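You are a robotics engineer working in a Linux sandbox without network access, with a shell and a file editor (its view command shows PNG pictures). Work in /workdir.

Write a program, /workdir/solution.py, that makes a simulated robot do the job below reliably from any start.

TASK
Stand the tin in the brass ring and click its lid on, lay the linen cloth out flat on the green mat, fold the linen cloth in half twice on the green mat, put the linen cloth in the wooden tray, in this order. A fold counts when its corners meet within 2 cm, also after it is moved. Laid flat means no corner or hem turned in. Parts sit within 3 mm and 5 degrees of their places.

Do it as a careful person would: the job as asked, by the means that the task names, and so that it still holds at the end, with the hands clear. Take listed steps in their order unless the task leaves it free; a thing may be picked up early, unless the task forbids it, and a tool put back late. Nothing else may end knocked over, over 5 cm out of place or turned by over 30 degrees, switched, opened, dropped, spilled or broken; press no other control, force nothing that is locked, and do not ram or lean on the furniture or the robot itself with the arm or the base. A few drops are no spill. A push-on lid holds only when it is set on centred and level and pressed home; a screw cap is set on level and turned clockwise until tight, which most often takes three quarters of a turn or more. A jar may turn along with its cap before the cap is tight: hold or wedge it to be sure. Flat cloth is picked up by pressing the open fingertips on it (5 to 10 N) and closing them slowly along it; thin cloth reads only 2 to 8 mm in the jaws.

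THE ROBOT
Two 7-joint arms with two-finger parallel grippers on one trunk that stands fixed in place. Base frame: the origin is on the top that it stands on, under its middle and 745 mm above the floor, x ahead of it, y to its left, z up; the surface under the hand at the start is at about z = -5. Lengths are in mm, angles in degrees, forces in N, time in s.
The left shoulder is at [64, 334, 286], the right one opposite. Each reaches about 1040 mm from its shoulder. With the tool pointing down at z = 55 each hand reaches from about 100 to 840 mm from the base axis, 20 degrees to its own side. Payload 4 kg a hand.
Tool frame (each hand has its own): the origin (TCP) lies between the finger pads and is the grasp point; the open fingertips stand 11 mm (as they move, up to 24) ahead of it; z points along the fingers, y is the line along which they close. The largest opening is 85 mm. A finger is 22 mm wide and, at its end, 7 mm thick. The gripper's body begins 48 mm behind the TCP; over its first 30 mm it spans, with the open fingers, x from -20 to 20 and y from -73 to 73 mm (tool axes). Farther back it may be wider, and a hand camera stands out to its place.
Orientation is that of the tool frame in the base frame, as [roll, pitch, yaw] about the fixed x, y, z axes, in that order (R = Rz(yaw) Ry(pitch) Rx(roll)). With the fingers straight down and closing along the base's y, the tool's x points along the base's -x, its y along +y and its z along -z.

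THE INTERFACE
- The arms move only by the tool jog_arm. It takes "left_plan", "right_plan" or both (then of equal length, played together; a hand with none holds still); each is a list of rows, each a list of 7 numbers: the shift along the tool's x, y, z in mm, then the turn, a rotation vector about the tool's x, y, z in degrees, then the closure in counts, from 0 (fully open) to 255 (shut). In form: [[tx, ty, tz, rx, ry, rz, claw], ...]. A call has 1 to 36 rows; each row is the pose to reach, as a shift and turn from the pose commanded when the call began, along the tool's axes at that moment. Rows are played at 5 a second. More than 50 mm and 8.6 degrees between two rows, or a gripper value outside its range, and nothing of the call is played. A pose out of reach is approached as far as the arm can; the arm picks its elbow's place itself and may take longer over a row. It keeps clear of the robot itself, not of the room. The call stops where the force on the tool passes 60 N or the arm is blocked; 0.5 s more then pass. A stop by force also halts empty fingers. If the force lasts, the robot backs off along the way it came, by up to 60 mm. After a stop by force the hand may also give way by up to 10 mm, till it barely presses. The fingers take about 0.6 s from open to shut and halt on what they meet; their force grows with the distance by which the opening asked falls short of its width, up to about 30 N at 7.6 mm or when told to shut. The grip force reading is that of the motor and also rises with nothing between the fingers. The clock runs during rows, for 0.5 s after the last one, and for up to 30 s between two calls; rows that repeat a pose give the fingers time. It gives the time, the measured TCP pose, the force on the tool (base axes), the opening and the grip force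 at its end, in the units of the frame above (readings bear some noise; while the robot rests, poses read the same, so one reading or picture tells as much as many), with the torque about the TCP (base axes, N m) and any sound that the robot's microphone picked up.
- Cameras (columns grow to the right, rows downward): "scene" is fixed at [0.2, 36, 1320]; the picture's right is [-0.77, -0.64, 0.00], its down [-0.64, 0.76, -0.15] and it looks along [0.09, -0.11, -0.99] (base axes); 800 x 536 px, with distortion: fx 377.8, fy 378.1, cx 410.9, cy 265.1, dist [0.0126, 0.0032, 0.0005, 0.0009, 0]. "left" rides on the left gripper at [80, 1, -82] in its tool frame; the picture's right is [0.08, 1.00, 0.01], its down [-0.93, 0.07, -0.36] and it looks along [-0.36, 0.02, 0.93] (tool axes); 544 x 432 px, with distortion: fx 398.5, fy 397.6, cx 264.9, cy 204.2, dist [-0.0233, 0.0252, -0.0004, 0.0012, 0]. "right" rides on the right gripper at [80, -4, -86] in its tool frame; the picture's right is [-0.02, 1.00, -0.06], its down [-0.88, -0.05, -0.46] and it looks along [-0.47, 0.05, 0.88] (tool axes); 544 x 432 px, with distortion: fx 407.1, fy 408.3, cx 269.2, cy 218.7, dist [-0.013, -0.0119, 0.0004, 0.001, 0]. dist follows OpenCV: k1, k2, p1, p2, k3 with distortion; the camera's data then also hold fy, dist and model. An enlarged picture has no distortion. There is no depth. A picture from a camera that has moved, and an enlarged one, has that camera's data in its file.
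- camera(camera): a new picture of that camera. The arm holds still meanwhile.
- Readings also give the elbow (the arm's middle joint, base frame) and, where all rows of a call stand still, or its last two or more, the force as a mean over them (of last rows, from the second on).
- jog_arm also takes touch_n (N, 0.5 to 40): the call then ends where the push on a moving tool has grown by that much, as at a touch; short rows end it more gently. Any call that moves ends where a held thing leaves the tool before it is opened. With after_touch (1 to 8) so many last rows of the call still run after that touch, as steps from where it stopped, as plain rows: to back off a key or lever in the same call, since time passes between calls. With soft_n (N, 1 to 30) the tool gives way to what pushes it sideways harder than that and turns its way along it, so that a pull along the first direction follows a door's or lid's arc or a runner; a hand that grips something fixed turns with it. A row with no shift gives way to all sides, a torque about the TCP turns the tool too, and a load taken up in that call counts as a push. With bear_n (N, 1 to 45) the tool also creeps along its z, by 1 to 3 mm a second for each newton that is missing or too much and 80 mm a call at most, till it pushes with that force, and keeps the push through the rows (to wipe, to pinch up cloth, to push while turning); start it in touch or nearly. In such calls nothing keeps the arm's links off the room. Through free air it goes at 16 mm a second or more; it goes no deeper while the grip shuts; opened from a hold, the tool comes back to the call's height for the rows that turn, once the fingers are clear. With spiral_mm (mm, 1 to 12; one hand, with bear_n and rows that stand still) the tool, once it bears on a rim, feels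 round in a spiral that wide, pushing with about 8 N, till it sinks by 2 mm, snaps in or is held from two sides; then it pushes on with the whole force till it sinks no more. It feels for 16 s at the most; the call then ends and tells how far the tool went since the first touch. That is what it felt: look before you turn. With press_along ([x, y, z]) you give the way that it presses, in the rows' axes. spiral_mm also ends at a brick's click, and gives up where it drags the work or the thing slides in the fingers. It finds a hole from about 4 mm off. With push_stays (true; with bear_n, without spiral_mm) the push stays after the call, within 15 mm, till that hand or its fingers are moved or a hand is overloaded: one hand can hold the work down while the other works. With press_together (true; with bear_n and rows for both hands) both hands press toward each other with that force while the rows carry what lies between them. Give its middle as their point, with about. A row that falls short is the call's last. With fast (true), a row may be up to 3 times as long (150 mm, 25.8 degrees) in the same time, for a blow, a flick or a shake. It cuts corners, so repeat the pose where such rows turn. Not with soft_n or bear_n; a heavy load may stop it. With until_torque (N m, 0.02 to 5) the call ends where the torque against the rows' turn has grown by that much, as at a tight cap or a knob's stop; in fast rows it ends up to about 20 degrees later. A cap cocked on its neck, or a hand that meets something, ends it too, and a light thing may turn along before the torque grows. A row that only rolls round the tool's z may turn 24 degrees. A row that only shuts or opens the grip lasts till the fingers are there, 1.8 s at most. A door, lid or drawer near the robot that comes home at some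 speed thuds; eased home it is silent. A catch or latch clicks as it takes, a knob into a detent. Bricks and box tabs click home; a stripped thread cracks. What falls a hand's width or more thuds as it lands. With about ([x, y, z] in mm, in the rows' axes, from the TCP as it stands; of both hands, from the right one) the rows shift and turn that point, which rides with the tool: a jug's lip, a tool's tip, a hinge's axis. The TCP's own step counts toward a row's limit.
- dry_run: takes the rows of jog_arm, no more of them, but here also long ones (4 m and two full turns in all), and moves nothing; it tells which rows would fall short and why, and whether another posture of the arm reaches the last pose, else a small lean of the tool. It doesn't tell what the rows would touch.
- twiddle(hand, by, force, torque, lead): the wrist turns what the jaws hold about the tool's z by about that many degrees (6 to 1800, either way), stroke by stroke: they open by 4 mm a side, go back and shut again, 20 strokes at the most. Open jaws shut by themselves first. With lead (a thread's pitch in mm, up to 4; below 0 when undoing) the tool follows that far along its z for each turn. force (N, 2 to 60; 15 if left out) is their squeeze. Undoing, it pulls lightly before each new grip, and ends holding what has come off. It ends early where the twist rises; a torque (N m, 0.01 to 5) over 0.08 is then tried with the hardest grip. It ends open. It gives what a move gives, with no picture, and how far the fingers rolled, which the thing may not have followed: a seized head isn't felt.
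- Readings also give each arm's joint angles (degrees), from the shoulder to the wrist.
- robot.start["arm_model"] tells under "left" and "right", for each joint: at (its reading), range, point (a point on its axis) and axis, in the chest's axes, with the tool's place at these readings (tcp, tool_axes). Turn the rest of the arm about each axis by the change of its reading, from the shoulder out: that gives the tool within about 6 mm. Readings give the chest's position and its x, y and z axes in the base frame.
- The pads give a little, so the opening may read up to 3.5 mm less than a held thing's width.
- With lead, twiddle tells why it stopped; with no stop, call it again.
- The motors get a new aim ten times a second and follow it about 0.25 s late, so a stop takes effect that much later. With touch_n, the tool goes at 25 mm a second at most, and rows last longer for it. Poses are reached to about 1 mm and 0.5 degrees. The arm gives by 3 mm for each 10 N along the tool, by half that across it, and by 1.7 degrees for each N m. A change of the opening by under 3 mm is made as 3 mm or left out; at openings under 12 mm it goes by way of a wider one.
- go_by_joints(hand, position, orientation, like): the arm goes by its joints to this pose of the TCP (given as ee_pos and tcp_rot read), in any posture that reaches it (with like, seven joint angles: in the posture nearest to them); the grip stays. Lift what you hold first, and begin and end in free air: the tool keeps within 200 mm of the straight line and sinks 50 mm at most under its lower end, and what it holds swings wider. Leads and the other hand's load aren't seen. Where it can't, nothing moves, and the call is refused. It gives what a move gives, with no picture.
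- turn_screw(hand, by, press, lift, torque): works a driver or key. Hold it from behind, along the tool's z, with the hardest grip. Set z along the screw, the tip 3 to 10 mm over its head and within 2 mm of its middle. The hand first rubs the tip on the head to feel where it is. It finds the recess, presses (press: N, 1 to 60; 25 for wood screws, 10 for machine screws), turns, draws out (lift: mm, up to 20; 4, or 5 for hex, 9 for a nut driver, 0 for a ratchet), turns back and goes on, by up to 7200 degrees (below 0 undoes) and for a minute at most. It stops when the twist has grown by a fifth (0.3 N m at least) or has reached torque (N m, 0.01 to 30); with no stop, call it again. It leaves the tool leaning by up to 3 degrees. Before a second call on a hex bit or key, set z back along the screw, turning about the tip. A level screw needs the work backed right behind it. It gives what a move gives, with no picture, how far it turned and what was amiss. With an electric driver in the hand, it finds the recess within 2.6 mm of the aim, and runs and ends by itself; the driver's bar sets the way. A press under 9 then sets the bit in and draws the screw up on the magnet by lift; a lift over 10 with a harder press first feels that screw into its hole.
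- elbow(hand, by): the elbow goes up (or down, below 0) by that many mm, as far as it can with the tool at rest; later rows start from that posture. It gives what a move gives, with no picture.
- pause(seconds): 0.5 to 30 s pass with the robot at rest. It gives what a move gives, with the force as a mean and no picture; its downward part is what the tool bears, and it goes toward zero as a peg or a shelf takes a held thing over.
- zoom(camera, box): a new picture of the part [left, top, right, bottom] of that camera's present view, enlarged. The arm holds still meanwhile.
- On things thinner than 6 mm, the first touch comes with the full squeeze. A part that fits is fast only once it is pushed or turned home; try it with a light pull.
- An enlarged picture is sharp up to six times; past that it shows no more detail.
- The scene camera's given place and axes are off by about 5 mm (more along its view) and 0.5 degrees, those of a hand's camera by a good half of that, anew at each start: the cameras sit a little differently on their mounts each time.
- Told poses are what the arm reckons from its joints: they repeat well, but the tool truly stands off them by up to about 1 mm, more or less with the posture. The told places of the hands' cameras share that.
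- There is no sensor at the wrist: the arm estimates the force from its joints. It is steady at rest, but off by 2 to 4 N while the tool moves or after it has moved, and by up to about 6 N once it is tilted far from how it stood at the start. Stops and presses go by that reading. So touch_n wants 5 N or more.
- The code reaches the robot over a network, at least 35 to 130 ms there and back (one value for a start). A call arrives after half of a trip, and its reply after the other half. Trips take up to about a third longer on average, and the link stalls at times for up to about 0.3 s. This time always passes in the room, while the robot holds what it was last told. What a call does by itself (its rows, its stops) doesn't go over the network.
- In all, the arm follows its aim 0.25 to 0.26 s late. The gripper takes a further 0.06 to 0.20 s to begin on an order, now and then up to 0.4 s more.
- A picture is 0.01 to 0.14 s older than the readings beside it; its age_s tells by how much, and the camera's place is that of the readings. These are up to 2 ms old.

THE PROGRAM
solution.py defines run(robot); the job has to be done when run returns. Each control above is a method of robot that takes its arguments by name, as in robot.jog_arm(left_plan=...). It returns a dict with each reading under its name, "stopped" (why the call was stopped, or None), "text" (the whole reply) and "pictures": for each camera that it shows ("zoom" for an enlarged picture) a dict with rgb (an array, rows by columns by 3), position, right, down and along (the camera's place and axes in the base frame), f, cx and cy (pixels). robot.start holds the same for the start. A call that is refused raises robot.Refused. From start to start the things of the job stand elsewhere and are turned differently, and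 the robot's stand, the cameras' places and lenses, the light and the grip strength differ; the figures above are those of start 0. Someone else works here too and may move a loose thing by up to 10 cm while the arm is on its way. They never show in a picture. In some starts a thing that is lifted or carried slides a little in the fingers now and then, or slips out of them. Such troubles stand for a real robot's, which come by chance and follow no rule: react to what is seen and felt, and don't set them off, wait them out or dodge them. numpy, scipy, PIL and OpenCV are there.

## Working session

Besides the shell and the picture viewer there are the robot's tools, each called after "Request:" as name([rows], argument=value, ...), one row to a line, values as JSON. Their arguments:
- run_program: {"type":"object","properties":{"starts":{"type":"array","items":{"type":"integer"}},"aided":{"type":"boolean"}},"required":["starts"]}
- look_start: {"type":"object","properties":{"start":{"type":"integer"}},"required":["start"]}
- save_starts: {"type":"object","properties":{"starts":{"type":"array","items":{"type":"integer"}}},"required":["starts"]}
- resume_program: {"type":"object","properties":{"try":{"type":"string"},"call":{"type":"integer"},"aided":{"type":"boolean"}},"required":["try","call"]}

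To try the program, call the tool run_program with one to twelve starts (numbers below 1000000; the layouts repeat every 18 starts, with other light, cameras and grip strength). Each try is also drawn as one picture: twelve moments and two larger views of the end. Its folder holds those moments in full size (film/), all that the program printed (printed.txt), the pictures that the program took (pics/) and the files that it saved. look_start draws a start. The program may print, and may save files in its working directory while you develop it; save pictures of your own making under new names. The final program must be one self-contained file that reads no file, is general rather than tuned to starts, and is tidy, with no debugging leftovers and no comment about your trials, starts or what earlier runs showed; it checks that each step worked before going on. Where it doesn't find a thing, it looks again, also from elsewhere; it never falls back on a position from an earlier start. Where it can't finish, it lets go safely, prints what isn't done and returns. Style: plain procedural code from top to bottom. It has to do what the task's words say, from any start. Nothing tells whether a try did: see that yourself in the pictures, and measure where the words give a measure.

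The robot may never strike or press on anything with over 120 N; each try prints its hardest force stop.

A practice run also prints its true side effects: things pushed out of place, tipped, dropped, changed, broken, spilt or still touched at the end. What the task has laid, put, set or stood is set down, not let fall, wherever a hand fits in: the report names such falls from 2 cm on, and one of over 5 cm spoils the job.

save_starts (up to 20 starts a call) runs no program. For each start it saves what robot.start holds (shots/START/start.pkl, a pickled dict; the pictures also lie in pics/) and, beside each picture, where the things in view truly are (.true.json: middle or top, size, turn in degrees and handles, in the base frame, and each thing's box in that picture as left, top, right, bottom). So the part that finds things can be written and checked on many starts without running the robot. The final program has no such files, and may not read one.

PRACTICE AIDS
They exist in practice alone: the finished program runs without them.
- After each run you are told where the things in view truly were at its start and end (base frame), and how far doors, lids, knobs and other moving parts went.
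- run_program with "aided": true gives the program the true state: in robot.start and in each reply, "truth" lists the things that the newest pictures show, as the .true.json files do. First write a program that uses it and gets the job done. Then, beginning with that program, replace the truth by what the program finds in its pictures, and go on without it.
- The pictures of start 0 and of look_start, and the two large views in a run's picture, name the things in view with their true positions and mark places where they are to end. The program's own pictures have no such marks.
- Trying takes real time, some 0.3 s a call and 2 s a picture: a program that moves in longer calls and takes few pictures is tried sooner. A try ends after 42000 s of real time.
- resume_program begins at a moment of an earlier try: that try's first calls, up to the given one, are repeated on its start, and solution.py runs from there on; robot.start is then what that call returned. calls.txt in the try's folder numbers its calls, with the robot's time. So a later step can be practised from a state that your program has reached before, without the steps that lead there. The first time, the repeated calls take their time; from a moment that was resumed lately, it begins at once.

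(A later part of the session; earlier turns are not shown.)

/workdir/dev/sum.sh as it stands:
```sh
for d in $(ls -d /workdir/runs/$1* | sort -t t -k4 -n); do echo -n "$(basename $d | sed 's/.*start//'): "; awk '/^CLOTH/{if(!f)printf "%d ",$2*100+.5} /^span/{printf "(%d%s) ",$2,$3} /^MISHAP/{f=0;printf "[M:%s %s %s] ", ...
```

```bash
cd /workdir; cp dev/solution_102.py solution.py; sh dev/sum.sh 104 | cut -c1-1500; python3 dev/t62.py 104
```

```text
1002: tin SLIP tin spiral lid spiral  28 F 32 (246g) 58 (250g) 48 SLIP [M:cloth was hand] 44 (361g) 43 SLIP [M:move with stopped] 26 (225g) 32 (219g) 32 (253g) 70 (287O) 70 PB 91 s{caught 81} 92 s{caught 98} 91 s93 s{caught 39} 91 sREF 91 s! {caught 86} 89 s90 s90 q95 (299O) 79 PB 93 s92 s92 s94 s94 s94 q97 q97 q97 FOLD1 {[-2 -4] w5 b4 G14} {slid -0.5} {slid -1} FOLD2 {[7 1 -3 2] w3 b4 G16} {stripes [22.4 51.7 81.5] [0 0 0]} {stands 3.54 G16} {[1 6] w3 b4 G16} TRAY {[-7 -1 1 6] w6 b6 G11} {stripes [18.6 45.5 77.7] [8 7 0]} {stands 3.59 G11} t=1711 rt=4371
1003: tin lid  26 F 27 SH 33 [M:fingers got cloth] 34 (323g) 32 [M:fingers got cloth] 33 (263g) 66 (311O) 74 PB 89 s90 s91 s91 s91 s{caught 39} 91 s91 PB 93 s92 (309I) 95 s95 s94 s{caught 67} 95 s{caught 93} 95 s95 s{caught 78} 94 q94 FOLD1 {[-4 -1] w4 b4 G15} [M:end of edge] 48 PI 48 REF (296g) 61 (318g) 59 (210g) 62 (290g) 73 (307O) 75 PB 92 s{caught 3} 92 s91 s93 s92 s93 s92 s{caught 84} 91 q93 q94 FOLD1 {[1 -3] w2 b3 G17} {slid 5} {slid -1.5} FOLD2 {[5 9 3 4] w5 b9 G26} [M:folded cloth's meet] 25 [M:fingers got cloth] 25 (157g) 60 (254g) 71 (308O) 80 PB 95 s{caught 59} 93 s93 s94 s94 s<< RuntimeError('dev time limit')>> <<RuntimeError: dev time limit>> t=2316 rt=5401
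253: tin lid  27 F 37 (337g) 47 (237g) 61 (277O) 79 PB 93 (312I) 82 (309O) 77 PB 94 s{caught 40} 94 (311g) 79 (284O) 85 PB 98 s98 PB 99 s99 FOLD1 {[-0 2] w3 b4 G10} {slid -7.5} {slid -3} FOLD2 {[12 -3 4 7] w3 b3 G17} [M:folded cloth's meet] 26 (157g) 38 (310g) 69 (315O) 76 PB 93 s! ! s93 s{caught 74} 92 s94 s{caught 96} 93 s94 s94 q98 q97 FOLD1 {[1 5] w5 b3 G32} {slid -5.5} {slid -3.5} FOLD2 {[3 -1 0 6] w9 b8 G19} [M:folded cloth's meet] 25 [M:fingers got cloth] 25 (159g) 67 REF (230g) 67 (311O) 75 PI 77 (314O) 74 PI 67 [M:fingers got cloth] 67 (313I) 73 (288I) 94 s95 s97 s96 s! ! s96 s{caught 94} 96 (302I) 96 s<< RuntimeError('dev time limit')>> <<RuntimeError: dev time limit>> t=2192 rt=5418
257: tin lid  27 F 35 [M:fingers got cloth] 35 (353g) 49 (261g) 42 (256g) 60 (309g) 60 (302O) 74 PB 90 s89 s91 sREF 90 s92 s92 s{caught 80} 90 s91 (298O) 77 PB 91 s92 s92 s{caught 39} 92 s92 s93 s93 s92 (310I) 96 s96 s95 q95 FOLD1 {[1 -1] w4 b3 G8} {slid 6} {slid -5.5} FOLD2 {[8 -3 1 8] w4 b6 G18} [M:folded cloth's meet] 25 [M:fingers got cloth] 25 [M:cloth slipped hand] 36 (283g) 52 (298I) 60 (297I) 62 (297I) 61 (283O) 77 (309O) 70 PB 93 s93 s94 s94 s94 s95 s95 q96 << RuntimeError('dev time limit')>> <<RuntimeError: dev time limit>> t=2129 rt=5412
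260: tin lid  31 F 36 SLIP [M:move with stopped] 39 (361g) 40 (297g) 74 (307O) 77 PB 93 s93 s93 s94 q98 (299I) 94 s97 s{caught 39} 97 s96 s{caught 32} 94 s{caught 86} 95 (308I) 97 s97 s97 FOLD1 {[-4 4] w4 b3 G13} {slid -7} {slid -9.5} FOLD2 {[7 2 -0 6] w9 b7 G20} [M:folded cloth's meet] 26 (149g) 21 (166g) 81 SLIP [M:cloth was hand] 42 (377g) 43 (235g) 61 (282g) 67 (301O) 74 PB 93 s93 s95 s95 s94 s95 q95 q94 FOLD1 {[-7 -9] w9 b1 G13} {slid 6} {slid 1} FOLD2 {[-2 0 2 8] w3 b3 G17} [M:folded cloth's meet] 25 [M:fingers got cloth] 25 (159g) 30 (275g) 61 (240g) 75 (296O) 78 PB << RuntimeError('dev time limit')>> <<RuntimeError: dev time limit>> t=2071 rt=5401
262: tin lid  23 F 32 [M:cloth slipped hand] 34 (341g) 54 (302g) 55 (305g) 55 (303O) 77 PB 87 s! ! s! ! s87 s88 PB 87 s{caught 92} 87 s88 s! ! s89 q92 q93 q94 FOLD1 {[-1 2] w7 b7 G17} {slid -2.5} {slid -1.5} FOLD2 {[14 2 5 10] w7 b7 G27} [M:folded cloth's meet] 26 (159g) 76 (328g) 42 SH 22 (193g) 28 (216g) 37 (283g) 39 (303g) 67 (296I) 69 (319I) 70 (307I) 69 (305O) 77 PB 92 s! ! s{caught 70} 92 s! ! s91 s92 s92 s{caught 46} 92 (311O) 80 PB 93 s! ! s! ! s93 s91 s! ! s93 (280g) 92 s! ! s! ! s92 s{caught 27} 91 s92 s91 (303O) 79 PB << RuntimeError('dev time limit')>> <<RuntimeError: dev time limit>> t=2233 rt=5402
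263: tin lid  31 F 39 (212g) 49 (278g) 80 (254g) 88 s92 s{caught 69} 93 s95 s{caught 57} 93 s95 s94 (306O) 80 PB 96 s{caught 98} 97 s98 s{caught 28} 97 s96 (303I) 97 s97 q99 FOLD1 {[-1 2] w2 b3 G10} {slid -2.5} {slid -8} FOLD2 {[3 0 -1 5] w2 b4 G11} {stripes [29.6 59.8 89.5] [6 6 6]} {stands 4.46 G11} {[-1 5] w2 b3 G13} {[-1 5] w2 b3 G11} TRAY {[-3 -0 -1 -2] w2 b4 G10} {stripes [30.6 59.8 90.1] [0 0 0]} {stands 2.6 G10} t=1204 rt=3126
264: tin lid  28 F 34 SH 30 (191g) 50 (317g) 88 (312O) 77 PB 93 s{caught 94} 94 s94 s{caught 89} 94 s95 s94 s93 (309O) 81 PB 96 s{caught 43} 95 s{caught 99} 94 s95 s96 s95 (297g) 80 (312O) 79 PB 97 q97 q97 FOLD1 {[-2 -2] w2 b2 G9} {slid -2.5} {slid -0.5} FOLD2 {[-1 -3 -2 4] w2 b4 G12} {stripes [17.7 47.4 78.4] [0 0 1]} {stands 5.86 G12} {[1 -1] w2 b3 G16} TRAY {[-5 -3 1 -4] w2 b3 G10} {stripes [17.7 46.5 76.8] [0 0 0]} {stands 4.85 G10} t=1329 rt=3186
265: tin lid  26 F 24 (196g) 42 (215g) 54 (246g) 71 (301O) 73 PB 88 s{caught 77} 86 s89 s! ! s{caught 59} REF 89 s! {caught 53} 88 s89 s89 s89 (300I) 93 s{caught 49} 94 s{caught 59} 94 s{caught 2} 94 s95 s95 s95 q95 q96 FOLD1 {[1 2] w5 b2 G10} {slid 3.5} {slid 2.5} FOLD2 REF {[1 6 1 3] w5 b5 G14} {stripes [19.4 46.9 75.3] [0 0 6]} {stands 5.55 G14} {[2 5] w5 b5 G18} TRAY {[3 -1 -0 4] w6 b6 G12} {stripes [21.4 48.7 77.3] [2 3 0]} {stands 4.46 G12} t=1223 rt=2913
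266: tin lid  27 F 55 (302g) 79 (308O) 78 PB 95 s{caught 24} 95 s96 s96 s{caught 1} 96 q96 FOLD1 {[0 0] w10 b8 G15} {slid 4} {slid 1} FOLD2 {[4 4 1 2] w2 b5 G22} {stripes [16.5 45.8 76.2] [15 13 14]} [M:top layer short] 25 (174g) 40 (247g) 39 (286g) 82 (301O) 78 PB 94 s95 s96 s97 s{caught 55} 96 q98 q98 FOLD1 {[-5 -13] w12 b1 G11} {slid -1} {slid -2} FOLD2 {[6 -1 -10 -1] w5 b9 G13} [M:folded cloth's meet] 24 (153g) 63 (275g) 49 (305O) 42 PI 42 (314g) 50 (304O) 81 PB 92 (298I) 95 s95 s{caught 6} 94 s94 s94 s94 (302g) 87 s96 s97 s{caught 66} 96 s{caught 83} 96 q96 FOLD1 {[5 -3] w3 b2 G24} {slid -10.5} {slid -11} FOLD2 {[7 -1 10 6] w6 b9 G26} [M:folded cloth's meet] 27 (170g) 65 (300g) 76 (283O) 81 PB 96 s97 s97 s<< RuntimeError('dev time limit')>> <<RuntimeError: dev time limit>> t=2237 rt=5410
268: tin lid  25 F 35 (255g) 56 (305O) 86 PB 94 s92 s93 s93 s93 s93 q93 (310I) 100 FOLD1 {[-3 1] w4 b4 G5} {slid 6.5} {slid -1.5} FOLD2 {[3 -4 -2 4] w2 b4 G11} {stripes [33.2 60.8 91.4] [4 1 0]} {stands -0.12 G11} {[-1 2] w2 b3 G14} OOR OOR TRAY {[-6 -2 -3 0] w3 b4 G17} {stripes [38.9 67.6 97.9] [0 0 0]} [M:top layer short] 26 F 28 (357g) 54 (252g) 81 (311O) 82 PB 100 FOLD1 {[-1 1] w3 b5 G8} {slid 7} {slid -2.5} FOLD2 {[-3 -4 -3 2] w4 b5 G22} {stripes [32.5 57.7 84.5] [10 6 4]} {stands -0.33 G22} {[-2 -5] w1 b3 G24} OOR OOR TRAY {[-4 -4 -3 -5] w3 b2 G21} {stripes [31.5 58.2 85.5] [10 6 3]} {stands -0.91 G21} t=1336 rt=3657
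271: tin lid  27 F 35 (216g) 31 [M:fingers got cloth] 32 (226g) 31 (390g) 49 (285g) 74 (302O) 77 PB 96 s{caught 101} 96 FOLD1 {[-7 2] w5 b6 G10} {slid -1} {slid 1} FOLD2 {[1 -2 0 6] w2 b4 G9} {stripes [25.2 51.8 80.6] [1 0 1]} {stands 2.37 G9} {[1 -1] w2 b4 G17} TRAY {[-1 -1 1 0] w2 b3 G11} {stripes [23.5 53.4 82.2] [0 2 1]} {stands 4.59 G11} t=834 rt=2464
1002  97 sl  6 R[7 5 10] F[5 -2 13] G1=14 | [12 11 9] G2=16 | [10 3 11] GT=11 
1003  94 sl 11 R[8 8 6] F[15 -1 2] G1=15 table's edge
1003  94 sl 12 R[0 6 2] F[-4 7 15] G1=17 | [12 17 15] G2=26  do not meet
253  99 sl  4 R[-10 3 0] F[3 4 5] G1=10 | [10 16 2] G2=17  do not meet
253  97 sl  3 R[15 6 2] F[1 -8 31] G1=32 | [14 9 8] G2=19  do not meet
257  95 sl 12 R[4 -1 1] F[7 3 4] G1=8 | [11 9 15] G2=18  do not meet
260  97 sl  8 R[4 5 2] F[8 7 8] G1=13 | [7 19 12] G2=20  do not meet
260  94 sl  9 R[-2 3 8] F[1 -8 10] G1=13 | [12 7 16] G2=17  do not meet
262  94 sl 11 R[2 0 14] F[10 -8 11] G1=17 | [16 21 14] G2=27  do not meet
263  99 sl  5 R[5 3 7] F[8 0 7] G1=10 | [8 5 8] G2=11 | [8 5 6] GT=10 
264  97 sl  4 R[0 -9 1] F[1 -7 4] G1=9 | [3 7 11] G2=12 | [2 4 10] GT=10 
265  96 sl 11 R[4 -6 2] F[2 0 10] G1=10 | [9 9 10] G2=14 | [11 4 10] GT=12 
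266  96 sl  6 R[10 11 0] F[0 8 3] G1=15 | [13 17 7] G2=22  falls short
266  98 sl  3 R[2 6 6] F[4 -1 10] G1=11 | [11 4 10] G2=13  do not meet
266  96 sl 11 R[23 1 7] F[-4 -1 1] G1=24 | [8 25 6] G2=26  do not meet
268 100 sl  1 R[3 5 1] F[2 4 1] G1=5 | [7 10 3] G2=11 | [17 6 3] GT=17  falls short
268 100 sl  2 R[1 7 3] F[5 6 1] G1=8 | [6 22 5] G2=22 | [20 8 5] GT=21 
271  96 sl  9 R[5 6 0] F[3 2 10] G1=10 | [4 4 8] G2=9 | [4 1 12] GT=11 
```

```bash
cd /workdir; for d in runs/104_*; do echo $d $(grep '^END r' $d/log.txt | cut -c1-50) $(wc -l < $d/calls.txt) $(ls $d/pics | wc -l); done; tail -3 runs/104_start1003/calls.txt | cut -c1-200; for d in runs/102_*; do echo $d $(wc -l < $d/calls.txt) $(ls $d/pics | wc -l) $(ls $d/pics | tail -1); done 2>&1 | cut -c1-150; grep -n -B3 -A3 'force' runs/104_start257/log.txt | grep -v '^--' | grep -B3 -A3 '60 N\|79' | cut -c1-260 | head -30
```

```text
runs/104_start1002 END r t 1711.1 rt 4371 call 628 [477.9, -545.1, 23 627 186
runs/104_start1003 END r t 2316.2 rt 5401 call 871 [318.5, -353.6, 13 869 250
runs/104_start253 END r t 2192.5 rt 5418 call 848 [317.5, -268.0, 17 846 242
runs/104_start257 END r t 2129.9 rt 5412 call 758 [289.3, -307.1, 23 756 164
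runs/104_start260 END r t 2071.4 rt 5401 call 772 [356.1, -334.1, 13 771 176
runs/104_start262 END r t 2233.0 rt 5402 call 809 [296.6, -308.8, 34 808 200
runs/104_start263 END r t 1204.2 rt 3126 call 433 [479.5, -541.7, 23 433 138
runs/104_start264 END r t 1329.9 rt 3186 call 495 [478.1, -545.7, 23 495 152
runs/104_start265 END r t 1223.7 rt 2913 call 468 [459.9, -577.6, 23 466 158
runs/104_start266 END r t 2237.1 rt 5410 call 847 [314.3, -371.1, 19 846 222
runs/104_start268 END r t 1336.1 rt 3657 call 511 [466.0, -566.8, 23 511 198
runs/104_start271 END r t 834.9 rt 2464 call 334 [497.3, -501.8, 229 334 120
867 2311.7 s go_by_joints
868 2311.7 s camera
869 2316.2 s go_by_joints
runs/102_start1000 1077 216 987_right.png
runs/102_start1001 1142 206 997_right.png
bash: line 1081: runs/102_start1002/calls.txt: No such file or directory
runs/102_start1002 432 997_right.png
bash: line 1081: runs/102_start1003/calls.txt: No such file or directory
runs/102_start1003 590 998_right.png
runs/102_start1004 573 108 628_right.png
runs/102_start1005 379 96 427_right.png
runs/102_start1006 677 134 735_right.png
runs/102_start1007 532 118 587_right.png
runs/102_start1008 361 98 406_right.png
runs/102_start1009 540 140 591_right.png
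runs/102_start1010 335 86 381_right.png
runs/102_start1011 263 84 303_right.png
176-slid r t 709.0 rt 1792 call 270 [365.7, 34.4, 17.2, 309.7, 0.3, -0.0, 255.0] F [-0.6, -0.4, 0.7] w 0.0 30.1 J [48, 45, -3, 100, 5, 35, 76]
177-slid l t 709.0 rt 1792 call 270 [109.8, -146.1, 18.3, 130.1, 0.7, -8.9, 255.0] F [0.3, 5.0, 15.4] w 0.0 32.3 J [83, 42, -1, 110, 1, 20, -35]
178-   refused left [450.0, 400.0, 230.0, 130.0, 0.0, 0.0, 0.0] it found no way there; nothing moved
179:   ! 714.1 {'stopped': 'stopped in row 12 (right hand): the force on the tool passed its limit at 79 N (the readings are from after the stop) (hand on the other arm); the commanded pose is now the measured one', 'stops so far': '1, the hardest at 79 N'}
180-   ! 718.1 {'stops so far': '1, the hardest at 79 N'}
181-  snap 34 cloth call 275 t 718.1
182-CLOTH 0.9 top 14 [[150, -27, 0], [-165, -49, 0], [-149, -363, 0], [174, -353, 6]]
186-   ! 722.1 {'stops so far': '1, the hardest at 79 N'}
187-   ! 727.1 {'stops so far': '1, the hardest at 79 N'}
188-   ! 729.5 {'stops so far': '1, the hardest at 79 N'}
189:   ! 731.8 {'stopped': "stopped in row 9 (left hand): the force on the tool changed by as much as was asked; the commanded pose now lies on the row's line, as far along as the tool got", 'stops so far': '1, the hardest at 79 N'}
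190:   ! 733.6 {'stopped': "stopped in row 6 (right hand): the force on the tool changed by as much as was asked; the commanded pose now lies on the row's line, as far along as the tool got", 'stops so far': '1, the hardest at 79 N'}
191-   ! 734.6 {'stops so far': '1, the hardest at 79 N'}
192-   ! 739.8 {'stops so far': '1, the hardest at 79 N'}
193-slid l t 739.8 rt 1864 call 282 [537.2, -189.6, 17.9, 130.0, 0.1, -0.2, 255.0] F [0.4, 0.2, 2.5] w 0.0 32.6 J [47, 73, 0, 33, 0, 74, 3]
203-   ! 752.8 {'stops so far': '1, the hardest at 79 N'}
204-   ! 761.0 {'stops so far': '1, the hardest at 79 N'}
205-   ! 763.1 {'stops so far': '1, the hardest at 79 N'}
206:   ! 764.8 {'stopped': "stopped in row 6 (right hand): the force on the tool changed by as much as was asked; the commanded pose now lies on the row's line, as far along as the tool got", 'stops so far': '1, the hardest at 79 N'}
207:   ! 766.5 {'stopped': "stopped in row 6 (left hand): the force on the tool changed by as much as was asked; the commanded pose now lies on the row's line, as far along as the tool got", 'stops so far': '1, the hardest at 79 N'}
208-   ! 767.5 {'stops so far': '1, the hardest at 79 N'}
209-   ! 772.7 {'stops so far': '1, the hardest at 79 N'}
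210-slid r t 772.7 rt 1934 call 293 [546.5, -228.9, 18.0, 220.0, 0.2, -0.1, 255.0] F [-0.7, 0.3, 0.8] w 0.0 32.7 J [10, 46, -2, 96, 3, 37, 26]
220-   ! 784.6 {'stops so far': '1, the hardest at 79 N'}
221-   ! 789.5 {'stops so far': '1, the hardest at 79 N'}
222-   ! 791.8 {'stops so far': '1, the hardest at 79 N'}
223:   ! 793.5 {'stopped': "stopped in row 6 (right hand): the force on the tool changed by as much as was asked; the commanded pose now lies on the row's line, as far along as the tool got", 'stops so far': '1, the hardest at 79 N'}
224:   ! 795.4 {'stopped': "stopped in row 7 (left hand): the force on the tool changed by as much as was asked; the commanded pose now lies on the row's line, as far along as the tool got", 'stops so far': '1, the hardest at 79 N'}
225-   ! 796.4 {'stops so far': '1, the hardest at 79 N'}
226:   ! 798.7 {'stopped': "stopped in row 9 (right hand): the force on the tool changed by as much as was asked; the commanded pose now lies on the row's line, as far along as the tool got", 'stops so far': '1, the hardest at 79 N'}
```

```bash
cd /workdir; cat src/d_clothsee.py
```

```text
# ---------------------------------------------------------------- seeing the cloth

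def circle(middle, radius, z):
    return lifted(np.asarray(middle) + radius * way(np.arange(0, 360, 20)), z)


def open_mat(view):
    """The cells of a plan view in which nothing but the mat or the cloth can show."""
    z0, picture = S['z0'], view['picture']
    free = covered(view, [spot(*corner) for corner in product((S['end'], S['far end']), (0, S['back'] - S['front']))])
    tray = corners_of(*S['tray'])
    trunk = circle([0, 0], 58, z0), circle([-60, 0], 58, z0), circle([10, 0], 62, z0 + 90), circle([-30, 0], 40, 350)
    hiding = [[lifted(tray, z0), lifted(tray, z0 + TRAY_RIM + 2)], trunk]
    hiding += [[circle(foot, 76, z0), circle(foot, 62, 330)] for foot in FOOT.values()]
    for body in hiding:
        free &= ~covered(view, shadow(picture, np.vstack(body), z0))
    return grown(free & view['seen'], -4)


def find_stripes(picture, middle, contrast):
    """Points on the cloth's blue stripes, wherever it lies, or None."""
    view = plan_view(picture, middle, 400, S['z0'] + 12)
    blue = blur(view['colour'][..., 2] - view['colour'][..., 0], 1)
    light = view['colour'][..., 2]
    thin = cv2.morphologyEx(blue, cv2.MORPH_TOPHAT, cv2.getStructuringElement(cv2.MORPH_ELLIPSE, (13, 13)))
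    dark = cv2.morphologyEx(view['colour'][..., 0], cv2.MORPH_BLACKHAT, np.ones((13, 13)))
    stripes = grown(view['seen'], -8) & (np.minimum(thin, dark) > contrast)
    stripes &= light > np.median(light[view['seen']]) + .05
    stripes &= cv2.morphologyEx(light, cv2.MORPH_BLACKHAT, np.ones((13, 13))) < 2 * thin
    lines = stripes & (blur(stripes, 5) > .12)
    if blur(stripes, 35).max() < .02 or not lines.any():
        return None
    labels = ndimage.label(grown(lines, 22))[0]
    return view['grid'][stripes & (labels == np.argmax(np.bincount(labels[stripes])[1:]) + 1)]


def mat_view(picture, earlier=None):
    """A plan view of the place of work. A further picture only fills in what the earlier view did not show."""
    view = plan_view(picture, spot(S['work'], -175), 400, S['z0'] + 2)
    view['free'] = open_mat(view)
    if earlier is not None:
        cast = np.median((earlier['colour'] - view['colour'])[earlier['free'] & view['free']], axis=0)
        view['colour'] = np.where(earlier['free'][..., None], earlier['colour'], view['colour'] + cast)
        view.update(picture=earlier['picture'], seen=view['seen'] | earlier['seen'],
                    free=view['free'] | earlier['free'])
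    return view


def find_cloth(view):
    """The cloth's shape where it lies on the open mat, or None."""
    free = view['free']
    green = blur(view['colour'] @ GREEN, .6)
    top = np.percentile(green[free], 90)
    values, cut = np.clip(green[free], top - .45, top), top - .12
    for _ in range(8):
        if not (values < cut).any():
            return None
        cut = (np.median(values[values < cut]) + np.median(values[values >= cut])) / 2
    pale = grown(grown(free & (green < cut), -2), 2)
    core = largest(grown(pale, -7))
    if core.sum() < 3000:
        return None
    mask = ndimage.binary_fill_holes(largest(pale & grown(core, 30)))
    red = view['colour'][..., 0]
    if np.median(red[mask & ~grown(mask, -9)]) - np.median(red[free & grown(mask, 9) & ~mask]) < .2:
        return None
    edge = outline(view, mask)
    blue = blur(view['colour'][..., 2] - view['colour'][..., 0], 1.2)
    slope = (cv2.Sobel(blue, cv2.CV_32F, 1, 0) + 1j * cv2.Sobel(blue, cv2.CV_32F, 0, 1)) * grown(mask, -4)
    cloth = dict(view, mask=mask, edge=edge, hidden=~grown(free, -3)[cells(view, edge)],
                 middle=view['grid'][mask].mean(0), stripes=-slope ** 2)
    stripes = (blur(cloth['stripes'].real, 10) + 1j * blur(cloth['stripes'].imag, 10))[cells(view, edge)]
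    along = (np.roll(edge, -10, 0) - np.roll(edge, 10, 0)) @ [1, 1j]
    cloth['with the weave'] = np.exp(-(wrap(np.degrees(np.angle(along) - np.angle(stripes) / 2), 90) / 12) ** 2 / 2)
    cloth['tips'] = find_tips(cloth)
    return cloth


def find_cloth_in_bay(picture):
    """The cloth's outline against the wood of the tray's large bay, or None."""
    middle, angle, size = S['bay']
    view = plan_view(picture, middle, 170, S['z0'] + TRAY_FLOOR + 3)
    bay, blue = covered(view, corners_of(middle, angle, size + 4)) & view['seen'], view['colour'][..., 2]
    wood, linen = np.percentile(blue[bay], [12, 60])
    if linen - wood < .4:
        return None
    edge = outline(view, grown(grown(bay & (blue > .35 * wood + .65 * linen), -2), 2))
    return dict(view, edge=edge, hidden=~grown(bay, -2)[cells(view, edge)])


def fit_line(points):
    """A line through points: its middle, its direction and the points' mean distance from it."""
    middle = points.mean(0)
    _, spread, axes = np.linalg.svd(points - middle, full_matrices=False)
    return middle, axes[0] * np.sign(axes[0] @ (points[-1] - points[0]) + 1e-9), spread[1] / np.sqrt(len(points))


def crossing(first, second):
    return first[0] + first[1] * cross(second[0] - first[0], second[1]) / (cross(first[1], second[1]) + 1e-9)


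def stripe_order(cloth, part):
    """How far the stripes in a part of the cloth all run the same way (0 to 1)."""
    return abs(cloth['stripes'][part].sum()) / (np.abs(cloth['stripes'][part]).sum() + 1e-9)


def find_tips(cloth):
    """The points of the outline, each with a measure of how much it looks like one of the cloth's own corners."""
    edge, count = cloth['edge'], len(cloth['edge'])

    def bend(near, far):
        before, after = np.roll(edge, near, 0) - np.roll(edge, far, 0), np.roll(edge, -far, 0) - np.roll(edge, -near, 0)
        return np.degrees(np.arctan2(cross(before, after), (before * after).sum(1)))

    tips = []
    for i in np.flatnonzero((bend(0, 9) == ndimage.maximum_filter1d(bend(0, 9), 25, mode='wrap')) & (bend(3, 16) > 35)):
        if cloth['hidden'][(i + np.arange(-8, 9)) % count].any():
            continue
        sides = [fit_line(edge[(i + sign * np.arange(4, 34)) % count]) for sign in (1, -1)]
        angle = max((heading(sides[1][1]) - heading(sides[0][1]) + 60) % 360 - 60, 0)
        inner = edge[i] + way(heading(sides[0][1]) + angle / 2) * 12
        near = covered(cloth, circle(inner, 30, 0)[:, :2])
        order, weave = stripe_order(cloth, near), np.degrees(np.angle(cloth['stripes'][near].sum())) / 2
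        skew = max(abs(wrap(heading(side[1]) - weave, 90)) for side in sides)
        blunt = length(crossing(*sides) - edge[i])
        bent = max(side[2] for side in sides)
        faults = [(angle - 90) / 18, skew / 14, bent / 1.3, max(blunt - 2, 0) / 2.5, (1 - order) / .35]
        tips.append(dict(index=i, at=edge[i], corner=float(np.exp(-np.square(faults).sum() / 2))))
    return tips


def four_sides(cloth):
    """The corners of the quadrangle that fits the outline, and how far that strays from its sides and each corner."""
    edge = cloth['edge']
    angle = cv2.minAreaRect(np.float32(edge))[2]
    ends = [np.argmax(edge @ way(angle + 45 + 90 * k)) for k in range(4)]
    runs = [edge[(a + np.arange(max((b - a) % len(edge), 20))) % len(edge)][6:-6]
            for a, b in zip(ends, np.roll(ends, -1))]
    lines = [fit_line(run) for run in runs]
    corners = np.array([crossing(lines[k - 1], lines[k]) for k in range(4)])
    wavy = max(np.abs(cross(run - line[0], line[1])).max() for run, line in zip(runs, lines))
    blunt = ((corners - edge[ends]) * way(angle + 45 + 90 * np.arange(4))).sum(1)
    return corners, wavy, blunt


def tips_of(cloth, corners):
    """The points of the outline that stand out farthest toward these corners."""
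    return np.array([cloth['edge'][np.argmax(cloth['edge'] @ (corner - corners.mean(0)))] for corner in corners])


def side_lengths(corners):
    return np.linalg.norm(np.roll(corners, -1, 0) - corners, axis=1)


def hem_beyond(picture, point, outward):
    """How far beyond a point the cloth ends, going by the step in the blue light, in which its stripes hardly show."""
    along, out = np.arange(-12, 13.)[:, None, None], np.arange(-22, 22, .5)
    colour, seen = sample(picture, point + along * way(heading(outward) + 90) + out[:, None] * outward, S['z0'] + 2)
    return out[(ndimage.gaussian_filter1d(np.exp(colour[..., 2]), 3, axis=1, order=1) * seen).sum(0).argmin()]


def stripe_end(stripes, row):
    """The row and column where a stripe, followed toward the first column, stops or jogs onto a lower layer."""
    track, level = [], []
    for column in range(70, -1, -1):
        first = max(round(row) - 4, 0)
        near = stripes[first:first + 9, column]
        row = first + np.average(np.arange(len(near)), weights=np.maximum(near - .4 * near.max(), 1e-9))
        track.append(row)
        level.append(near.max())
        if column < 50 and (abs(row - track[-5] - (track[-5] - track[-17]) / 3) > 1.5 or level[-1] < .4 * level[-4]):
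            break
    return np.mean(track[-9:-4]), column


def top_layer_short(cloth, corners):
    """How far the top layer ends short of the first of these corners, going by its nearest stripes."""
    sides, ticks = np.array([unit(corners[k] - corners[0]) for k in (1, 3)]), np.arange(125.)
    colour, _ = sample(cloth['picture'], corners[0] + np.stack(np.meshgrid(ticks, ticks), -1) @ sides, cloth['z'])
    blue = blur(colour[..., 2] - 1.5 * colour[..., 0], 1)
    blue = max(blue, blue.T, key=lambda image: np.abs(np.diff(image[20:, 20:], axis=0)).sum())
    stripes = ndimage.white_tophat(blue, (13, 1))
    profile, spacing = stripes[:, 46:54].mean(1), S['side'] / 11.6
    rows = 10 + find_peaks(profile[10:], height=.3 * np.percentile(profile[12:], 96), distance=15)[0][:3]
    if len(rows) < 2:
        return spacing
    rows, ends = np.transpose([stripe_end(stripes, row) for row in rows])
    log('NOTE', 'stripes', rows, ends)
    short = max(np.median(ends) - 1, ends[:2].mean()), rows[0] - 24, 3 * (rows[1] - rows[0] - spacing)
    return length(np.maximum(short, 0))


def look_at_cloth(aim, height):
    """The cloth on the mat as seen from above, or None. If a part of it is out of view, look there too."""
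    park('left')
    log_tag('cloth')
    cloth = None
    for _ in range(3):
        cloth = find_cloth(mat_view(look_at(aim, height), cloth))
        if cloth is None:
            break
        unseen = ~grown(cloth['seen'], -9)[cells(cloth, cloth['edge'])]
        if not unseen.any():
            break
        aim = aim + unit(cloth['edge'][unseen].mean(0) - aim) * 80
    log_cloth(cloth)
    return cloth
```

```bash
cd /workdir/dev; cat t65.py; echo ------; cat t66.py; echo -----; cat t63.py; python3 t65.py 104 | tail -30
```

```text
from t62 import *
A=[]
for a in attempts(sys.argv[1:]):
    s=a['stages']
    if len(s)>1:
        P=s[0]['P']; o=np.argsort(P[:,1]); R,F=o[:2],o[2:]; R=R[np.argsort(P[R,2])]; F=F[np.argsort(-P[F,2])]
        Q=s[1]['P']; d=Q[F].mean(0)-Q[R].mean(0); moved=Q[R].mean(0)-P[R].mean(0)
        t=''
        if 'tray' in a and len(s)>a['tray']:
            T=s[-1]['P']; e=T[F].mean(0)-T[R].mean(0); t='tray du %.0f dv %.0f'%(e[1],-e[0])
        A.append([*d,*moved[:2],Q[F[1],1]-Q[R,1].min()])
        if len(sys.argv)<4: print(a['st'],a['st']%18,'top-bottom',d.round().tolist(),'rear moved',moved[:2].round().tolist(),'Rv',(P[R[1]]-P[R[0]])[1],'Fv',P[F,1],t)
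A=np.array(A); print('median',np.median(A,0),'sd',A.std(0).round(1))
------
import glob,re,numpy as np,sys
rows=[]
for r in sys.argv[1:]:
  for f in sorted(glob.glob(f'/workdir/runs/{r}_start*/log.txt')):
    st=int(f.split('start')[1].split('/')[0]); L=open(f).read().split('\n'); want=None; cur={}; n=0
    for l in L:
        if l.startswith('FOLD1'): cur={}; want='f1'; n+=1
        if l.startswith('taken r') and 'f2' not in cur: want='taken'
        if l.startswith('over r'): want='over'
        if l.startswith('FOLD2'): want='f2'
        if l.startswith('tilts') and 'tilts' not in cur: cur['tilts']=re.findall(r'-?\d+\.?\d*',l.replace('float64',''))
        if l.startswith('CLOTH') and want:
            cur[want]=np.array(eval(l[l.index('[['):]))
            if want=='f2' and 'over' in cur:
                P=cur['f1']; o=np.argsort(P[:,1]); R,F=o[:2],o[2:]; r0=P[R].mean(0)[:2]
                g=lambda k,I:(cur[k][I].mean(0)[:2]-r0).round().astype(int).tolist()
                Q=cur['f2']; rows.append((g('over',R)[1],f"{st} #{n} tilt {cur['tilts'][:2]} rear: taken {g('taken',R)} over {g('over',R)} end {g('f2',R)} | top: over {g('over',F)} end {g('f2',F)} G{np.linalg.norm(Q[:,None]-Q,axis=-1).max():.0f}",g('over',R)+g('f2',R)+g('over',F)+g('f2',F)))
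            want=None
rows.sort()
for r in rows[:12]+rows[-5:]: print(r[1].replace(', ',' '))
A=np.array([r[2] for r in rows]); print(len(A),'median',np.median(A,0),'sd',A.std(0).round(1)); print('corr v',np.corrcoef(A[:,1],A[:,7]-A[:,3])[0,1],np.polyfit(A[:,1],A[:,7]-A[:,3],1),'u',np.corrcoef(A[:,0],A[:,6]-A[:,2])[0,1],np.polyfit(A[:,0],A[:,6]-A[:,2],1))
-----
import glob,re,numpy as np,sys
rows=[]
for r in sys.argv[1:]:
  for f in sorted(glob.glob(f'/workdir/runs/{r}_start*/log.txt')):
    st=int(f.split('start')[1].split('/')[0]); L=open(f).read().split('\n'); last=None; cur=None
    for l in L:
        if l.startswith('  snap'): snap=int(l.split()[1])
        if l.startswith('smooth'): cur=dict(st=st,ends=[eval(x) for x in re.findall(r'\[.*?\]',l)],before=last,F={},snap=snap)
        if l.startswith(('NOTE unreach','square','pull','span','MISHAP')): cur=None
        if cur and l.startswith('slid'):
            a=[eval(x) for x in re.findall(r'\[.*?\]',l)]; cur['F'][l.split()[1]]=(a[1],a[0])
        if l.startswith('CLOTH'):
            last=(float(l.split()[1]),np.array(eval(l[l.index('[['):])))
            if cur and cur['F']:
                P0,P1=cur['before'][1],last[1]; k=[np.argmin(np.linalg.norm(P0[:,:2]-e,axis=1)) for e in cur['ends']]
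                d=np.linalg.norm((P1-P0)[:,:2],axis=1); hs=list(cur['F'])
                rows.append((st,cur['snap'],cur['ends'],d[k[0]],d[k[1]],cur['before'][0],last[0],hs[0],cur['F'][hs[0]],cur['F'][hs[1]])); cur=None
print(len(rows),'strokes; held corner moved >8:',sum(r[4]>8 for r in rows),'>25:',sum(r[4]>25 for r in rows))
for r in rows:
    if r[4]>20: print(r[0],r[1],r[2],'d %.0f %.0f'%r[3:5],r[5],r[6],r[7],'Fs',r[8][0],'lean %.0f'%np.hypot(*r[8][1][4:6]),'Fh',r[9][0],'lean %.0f'%np.hypot(*r[9][1][4:6]))
ok=[r for r in rows if r[4]<8]
print('ok holder Fz',np.percentile([r[9][0][2] for r in ok],[5,25,50,75,95]),'stroker',np.percentile([r[8][0][2] for r in ok],[5,25,50,75,95]))
print('gain',np.mean([r[6]-r[5] for r in ok if r[5]>.5]))
1002 12 top-bottom [4.0, 2.0, 6.0] rear moved [-2.0, -8.0] Rv 5 Fv [28 30] tray du -0 dv 0
1003 13 top-bottom [8.0, 6.0, 6.0] rear moved [-4.0, -16.0] Rv 6 Fv [32 25] 
253 1 top-bottom [2.0, -6.0, 2.0] rear moved [1.0, -2.0] Rv 3 Fv [29 25] 
253 1 top-bottom [-5.0, -2.0, 8.0] rear moved [4.0, 8.0] Rv 6 Fv [16 24] 
257 5 top-bottom [-5.0, 2.0, 13.0] rear moved [-1.0, -9.0] Rv -1 Fv [34 31] 
260 8 top-bottom [4.0, -3.0, 6.0] rear moved [-4.0, 7.0] Rv 5 Fv [31 24] 
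260 8 top-bottom [9.0, 4.0, 10.0] rear moved [-4.0, -4.0] Rv 3 Fv [24 32] 
262 10 top-bottom [-6.0, -14.0, 7.0] rear moved [2.0, -4.0] Rv 0 Fv [29 37] 
263 11 top-bottom [2.0, 0.0, 5.0] rear moved [-3.0, 0.0] Rv 3 Fv [31 31] tray du 1 dv 4
264 12 top-bottom [2.0, 0.0, 8.0] rear moved [0.0, -1.0] Rv -9 Fv [23 30] tray du -1 dv -0
265 13 top-bottom [4.0, -6.0, 7.0] rear moved [-2.0, -2.0] Rv -6 Fv [30 30] tray du 2 dv -5
266 14 top-bottom [8.0, 4.0, 6.0] rear moved [-1.0, -6.0] Rv 11 Fv [34 26] 
266 14 top-bottom [-6.0, -0.0, 6.0] rear moved [-1.0, -14.0] Rv 6 Fv [32 33] 
266 14 top-bottom [4.0, -20.0, 4.0] rear moved [2.0, 10.0] Rv 1 Fv [31 32] 
268 16 top-bottom [-4.0, 0.0, 2.0] rear moved [-2.0, -6.0] Rv 5 Fv [28 24] tray du -0 dv 2
268 16 top-bottom [-4.0, 5.0, 2.0] rear moved [-0.0, -16.0] Rv 7 Fv [27 21] tray du -6 dv 4
271 1 top-bottom [0.0, -2.0, 7.0] rear moved [2.0, -1.0] Rv 6 Fv [32 30] tray du -0 dv -3
median [ 1.5  0.   6.  -1.  -4.5  3. ] sd [5.1 6.6 2.9 2.5 7.3 9.3]
```

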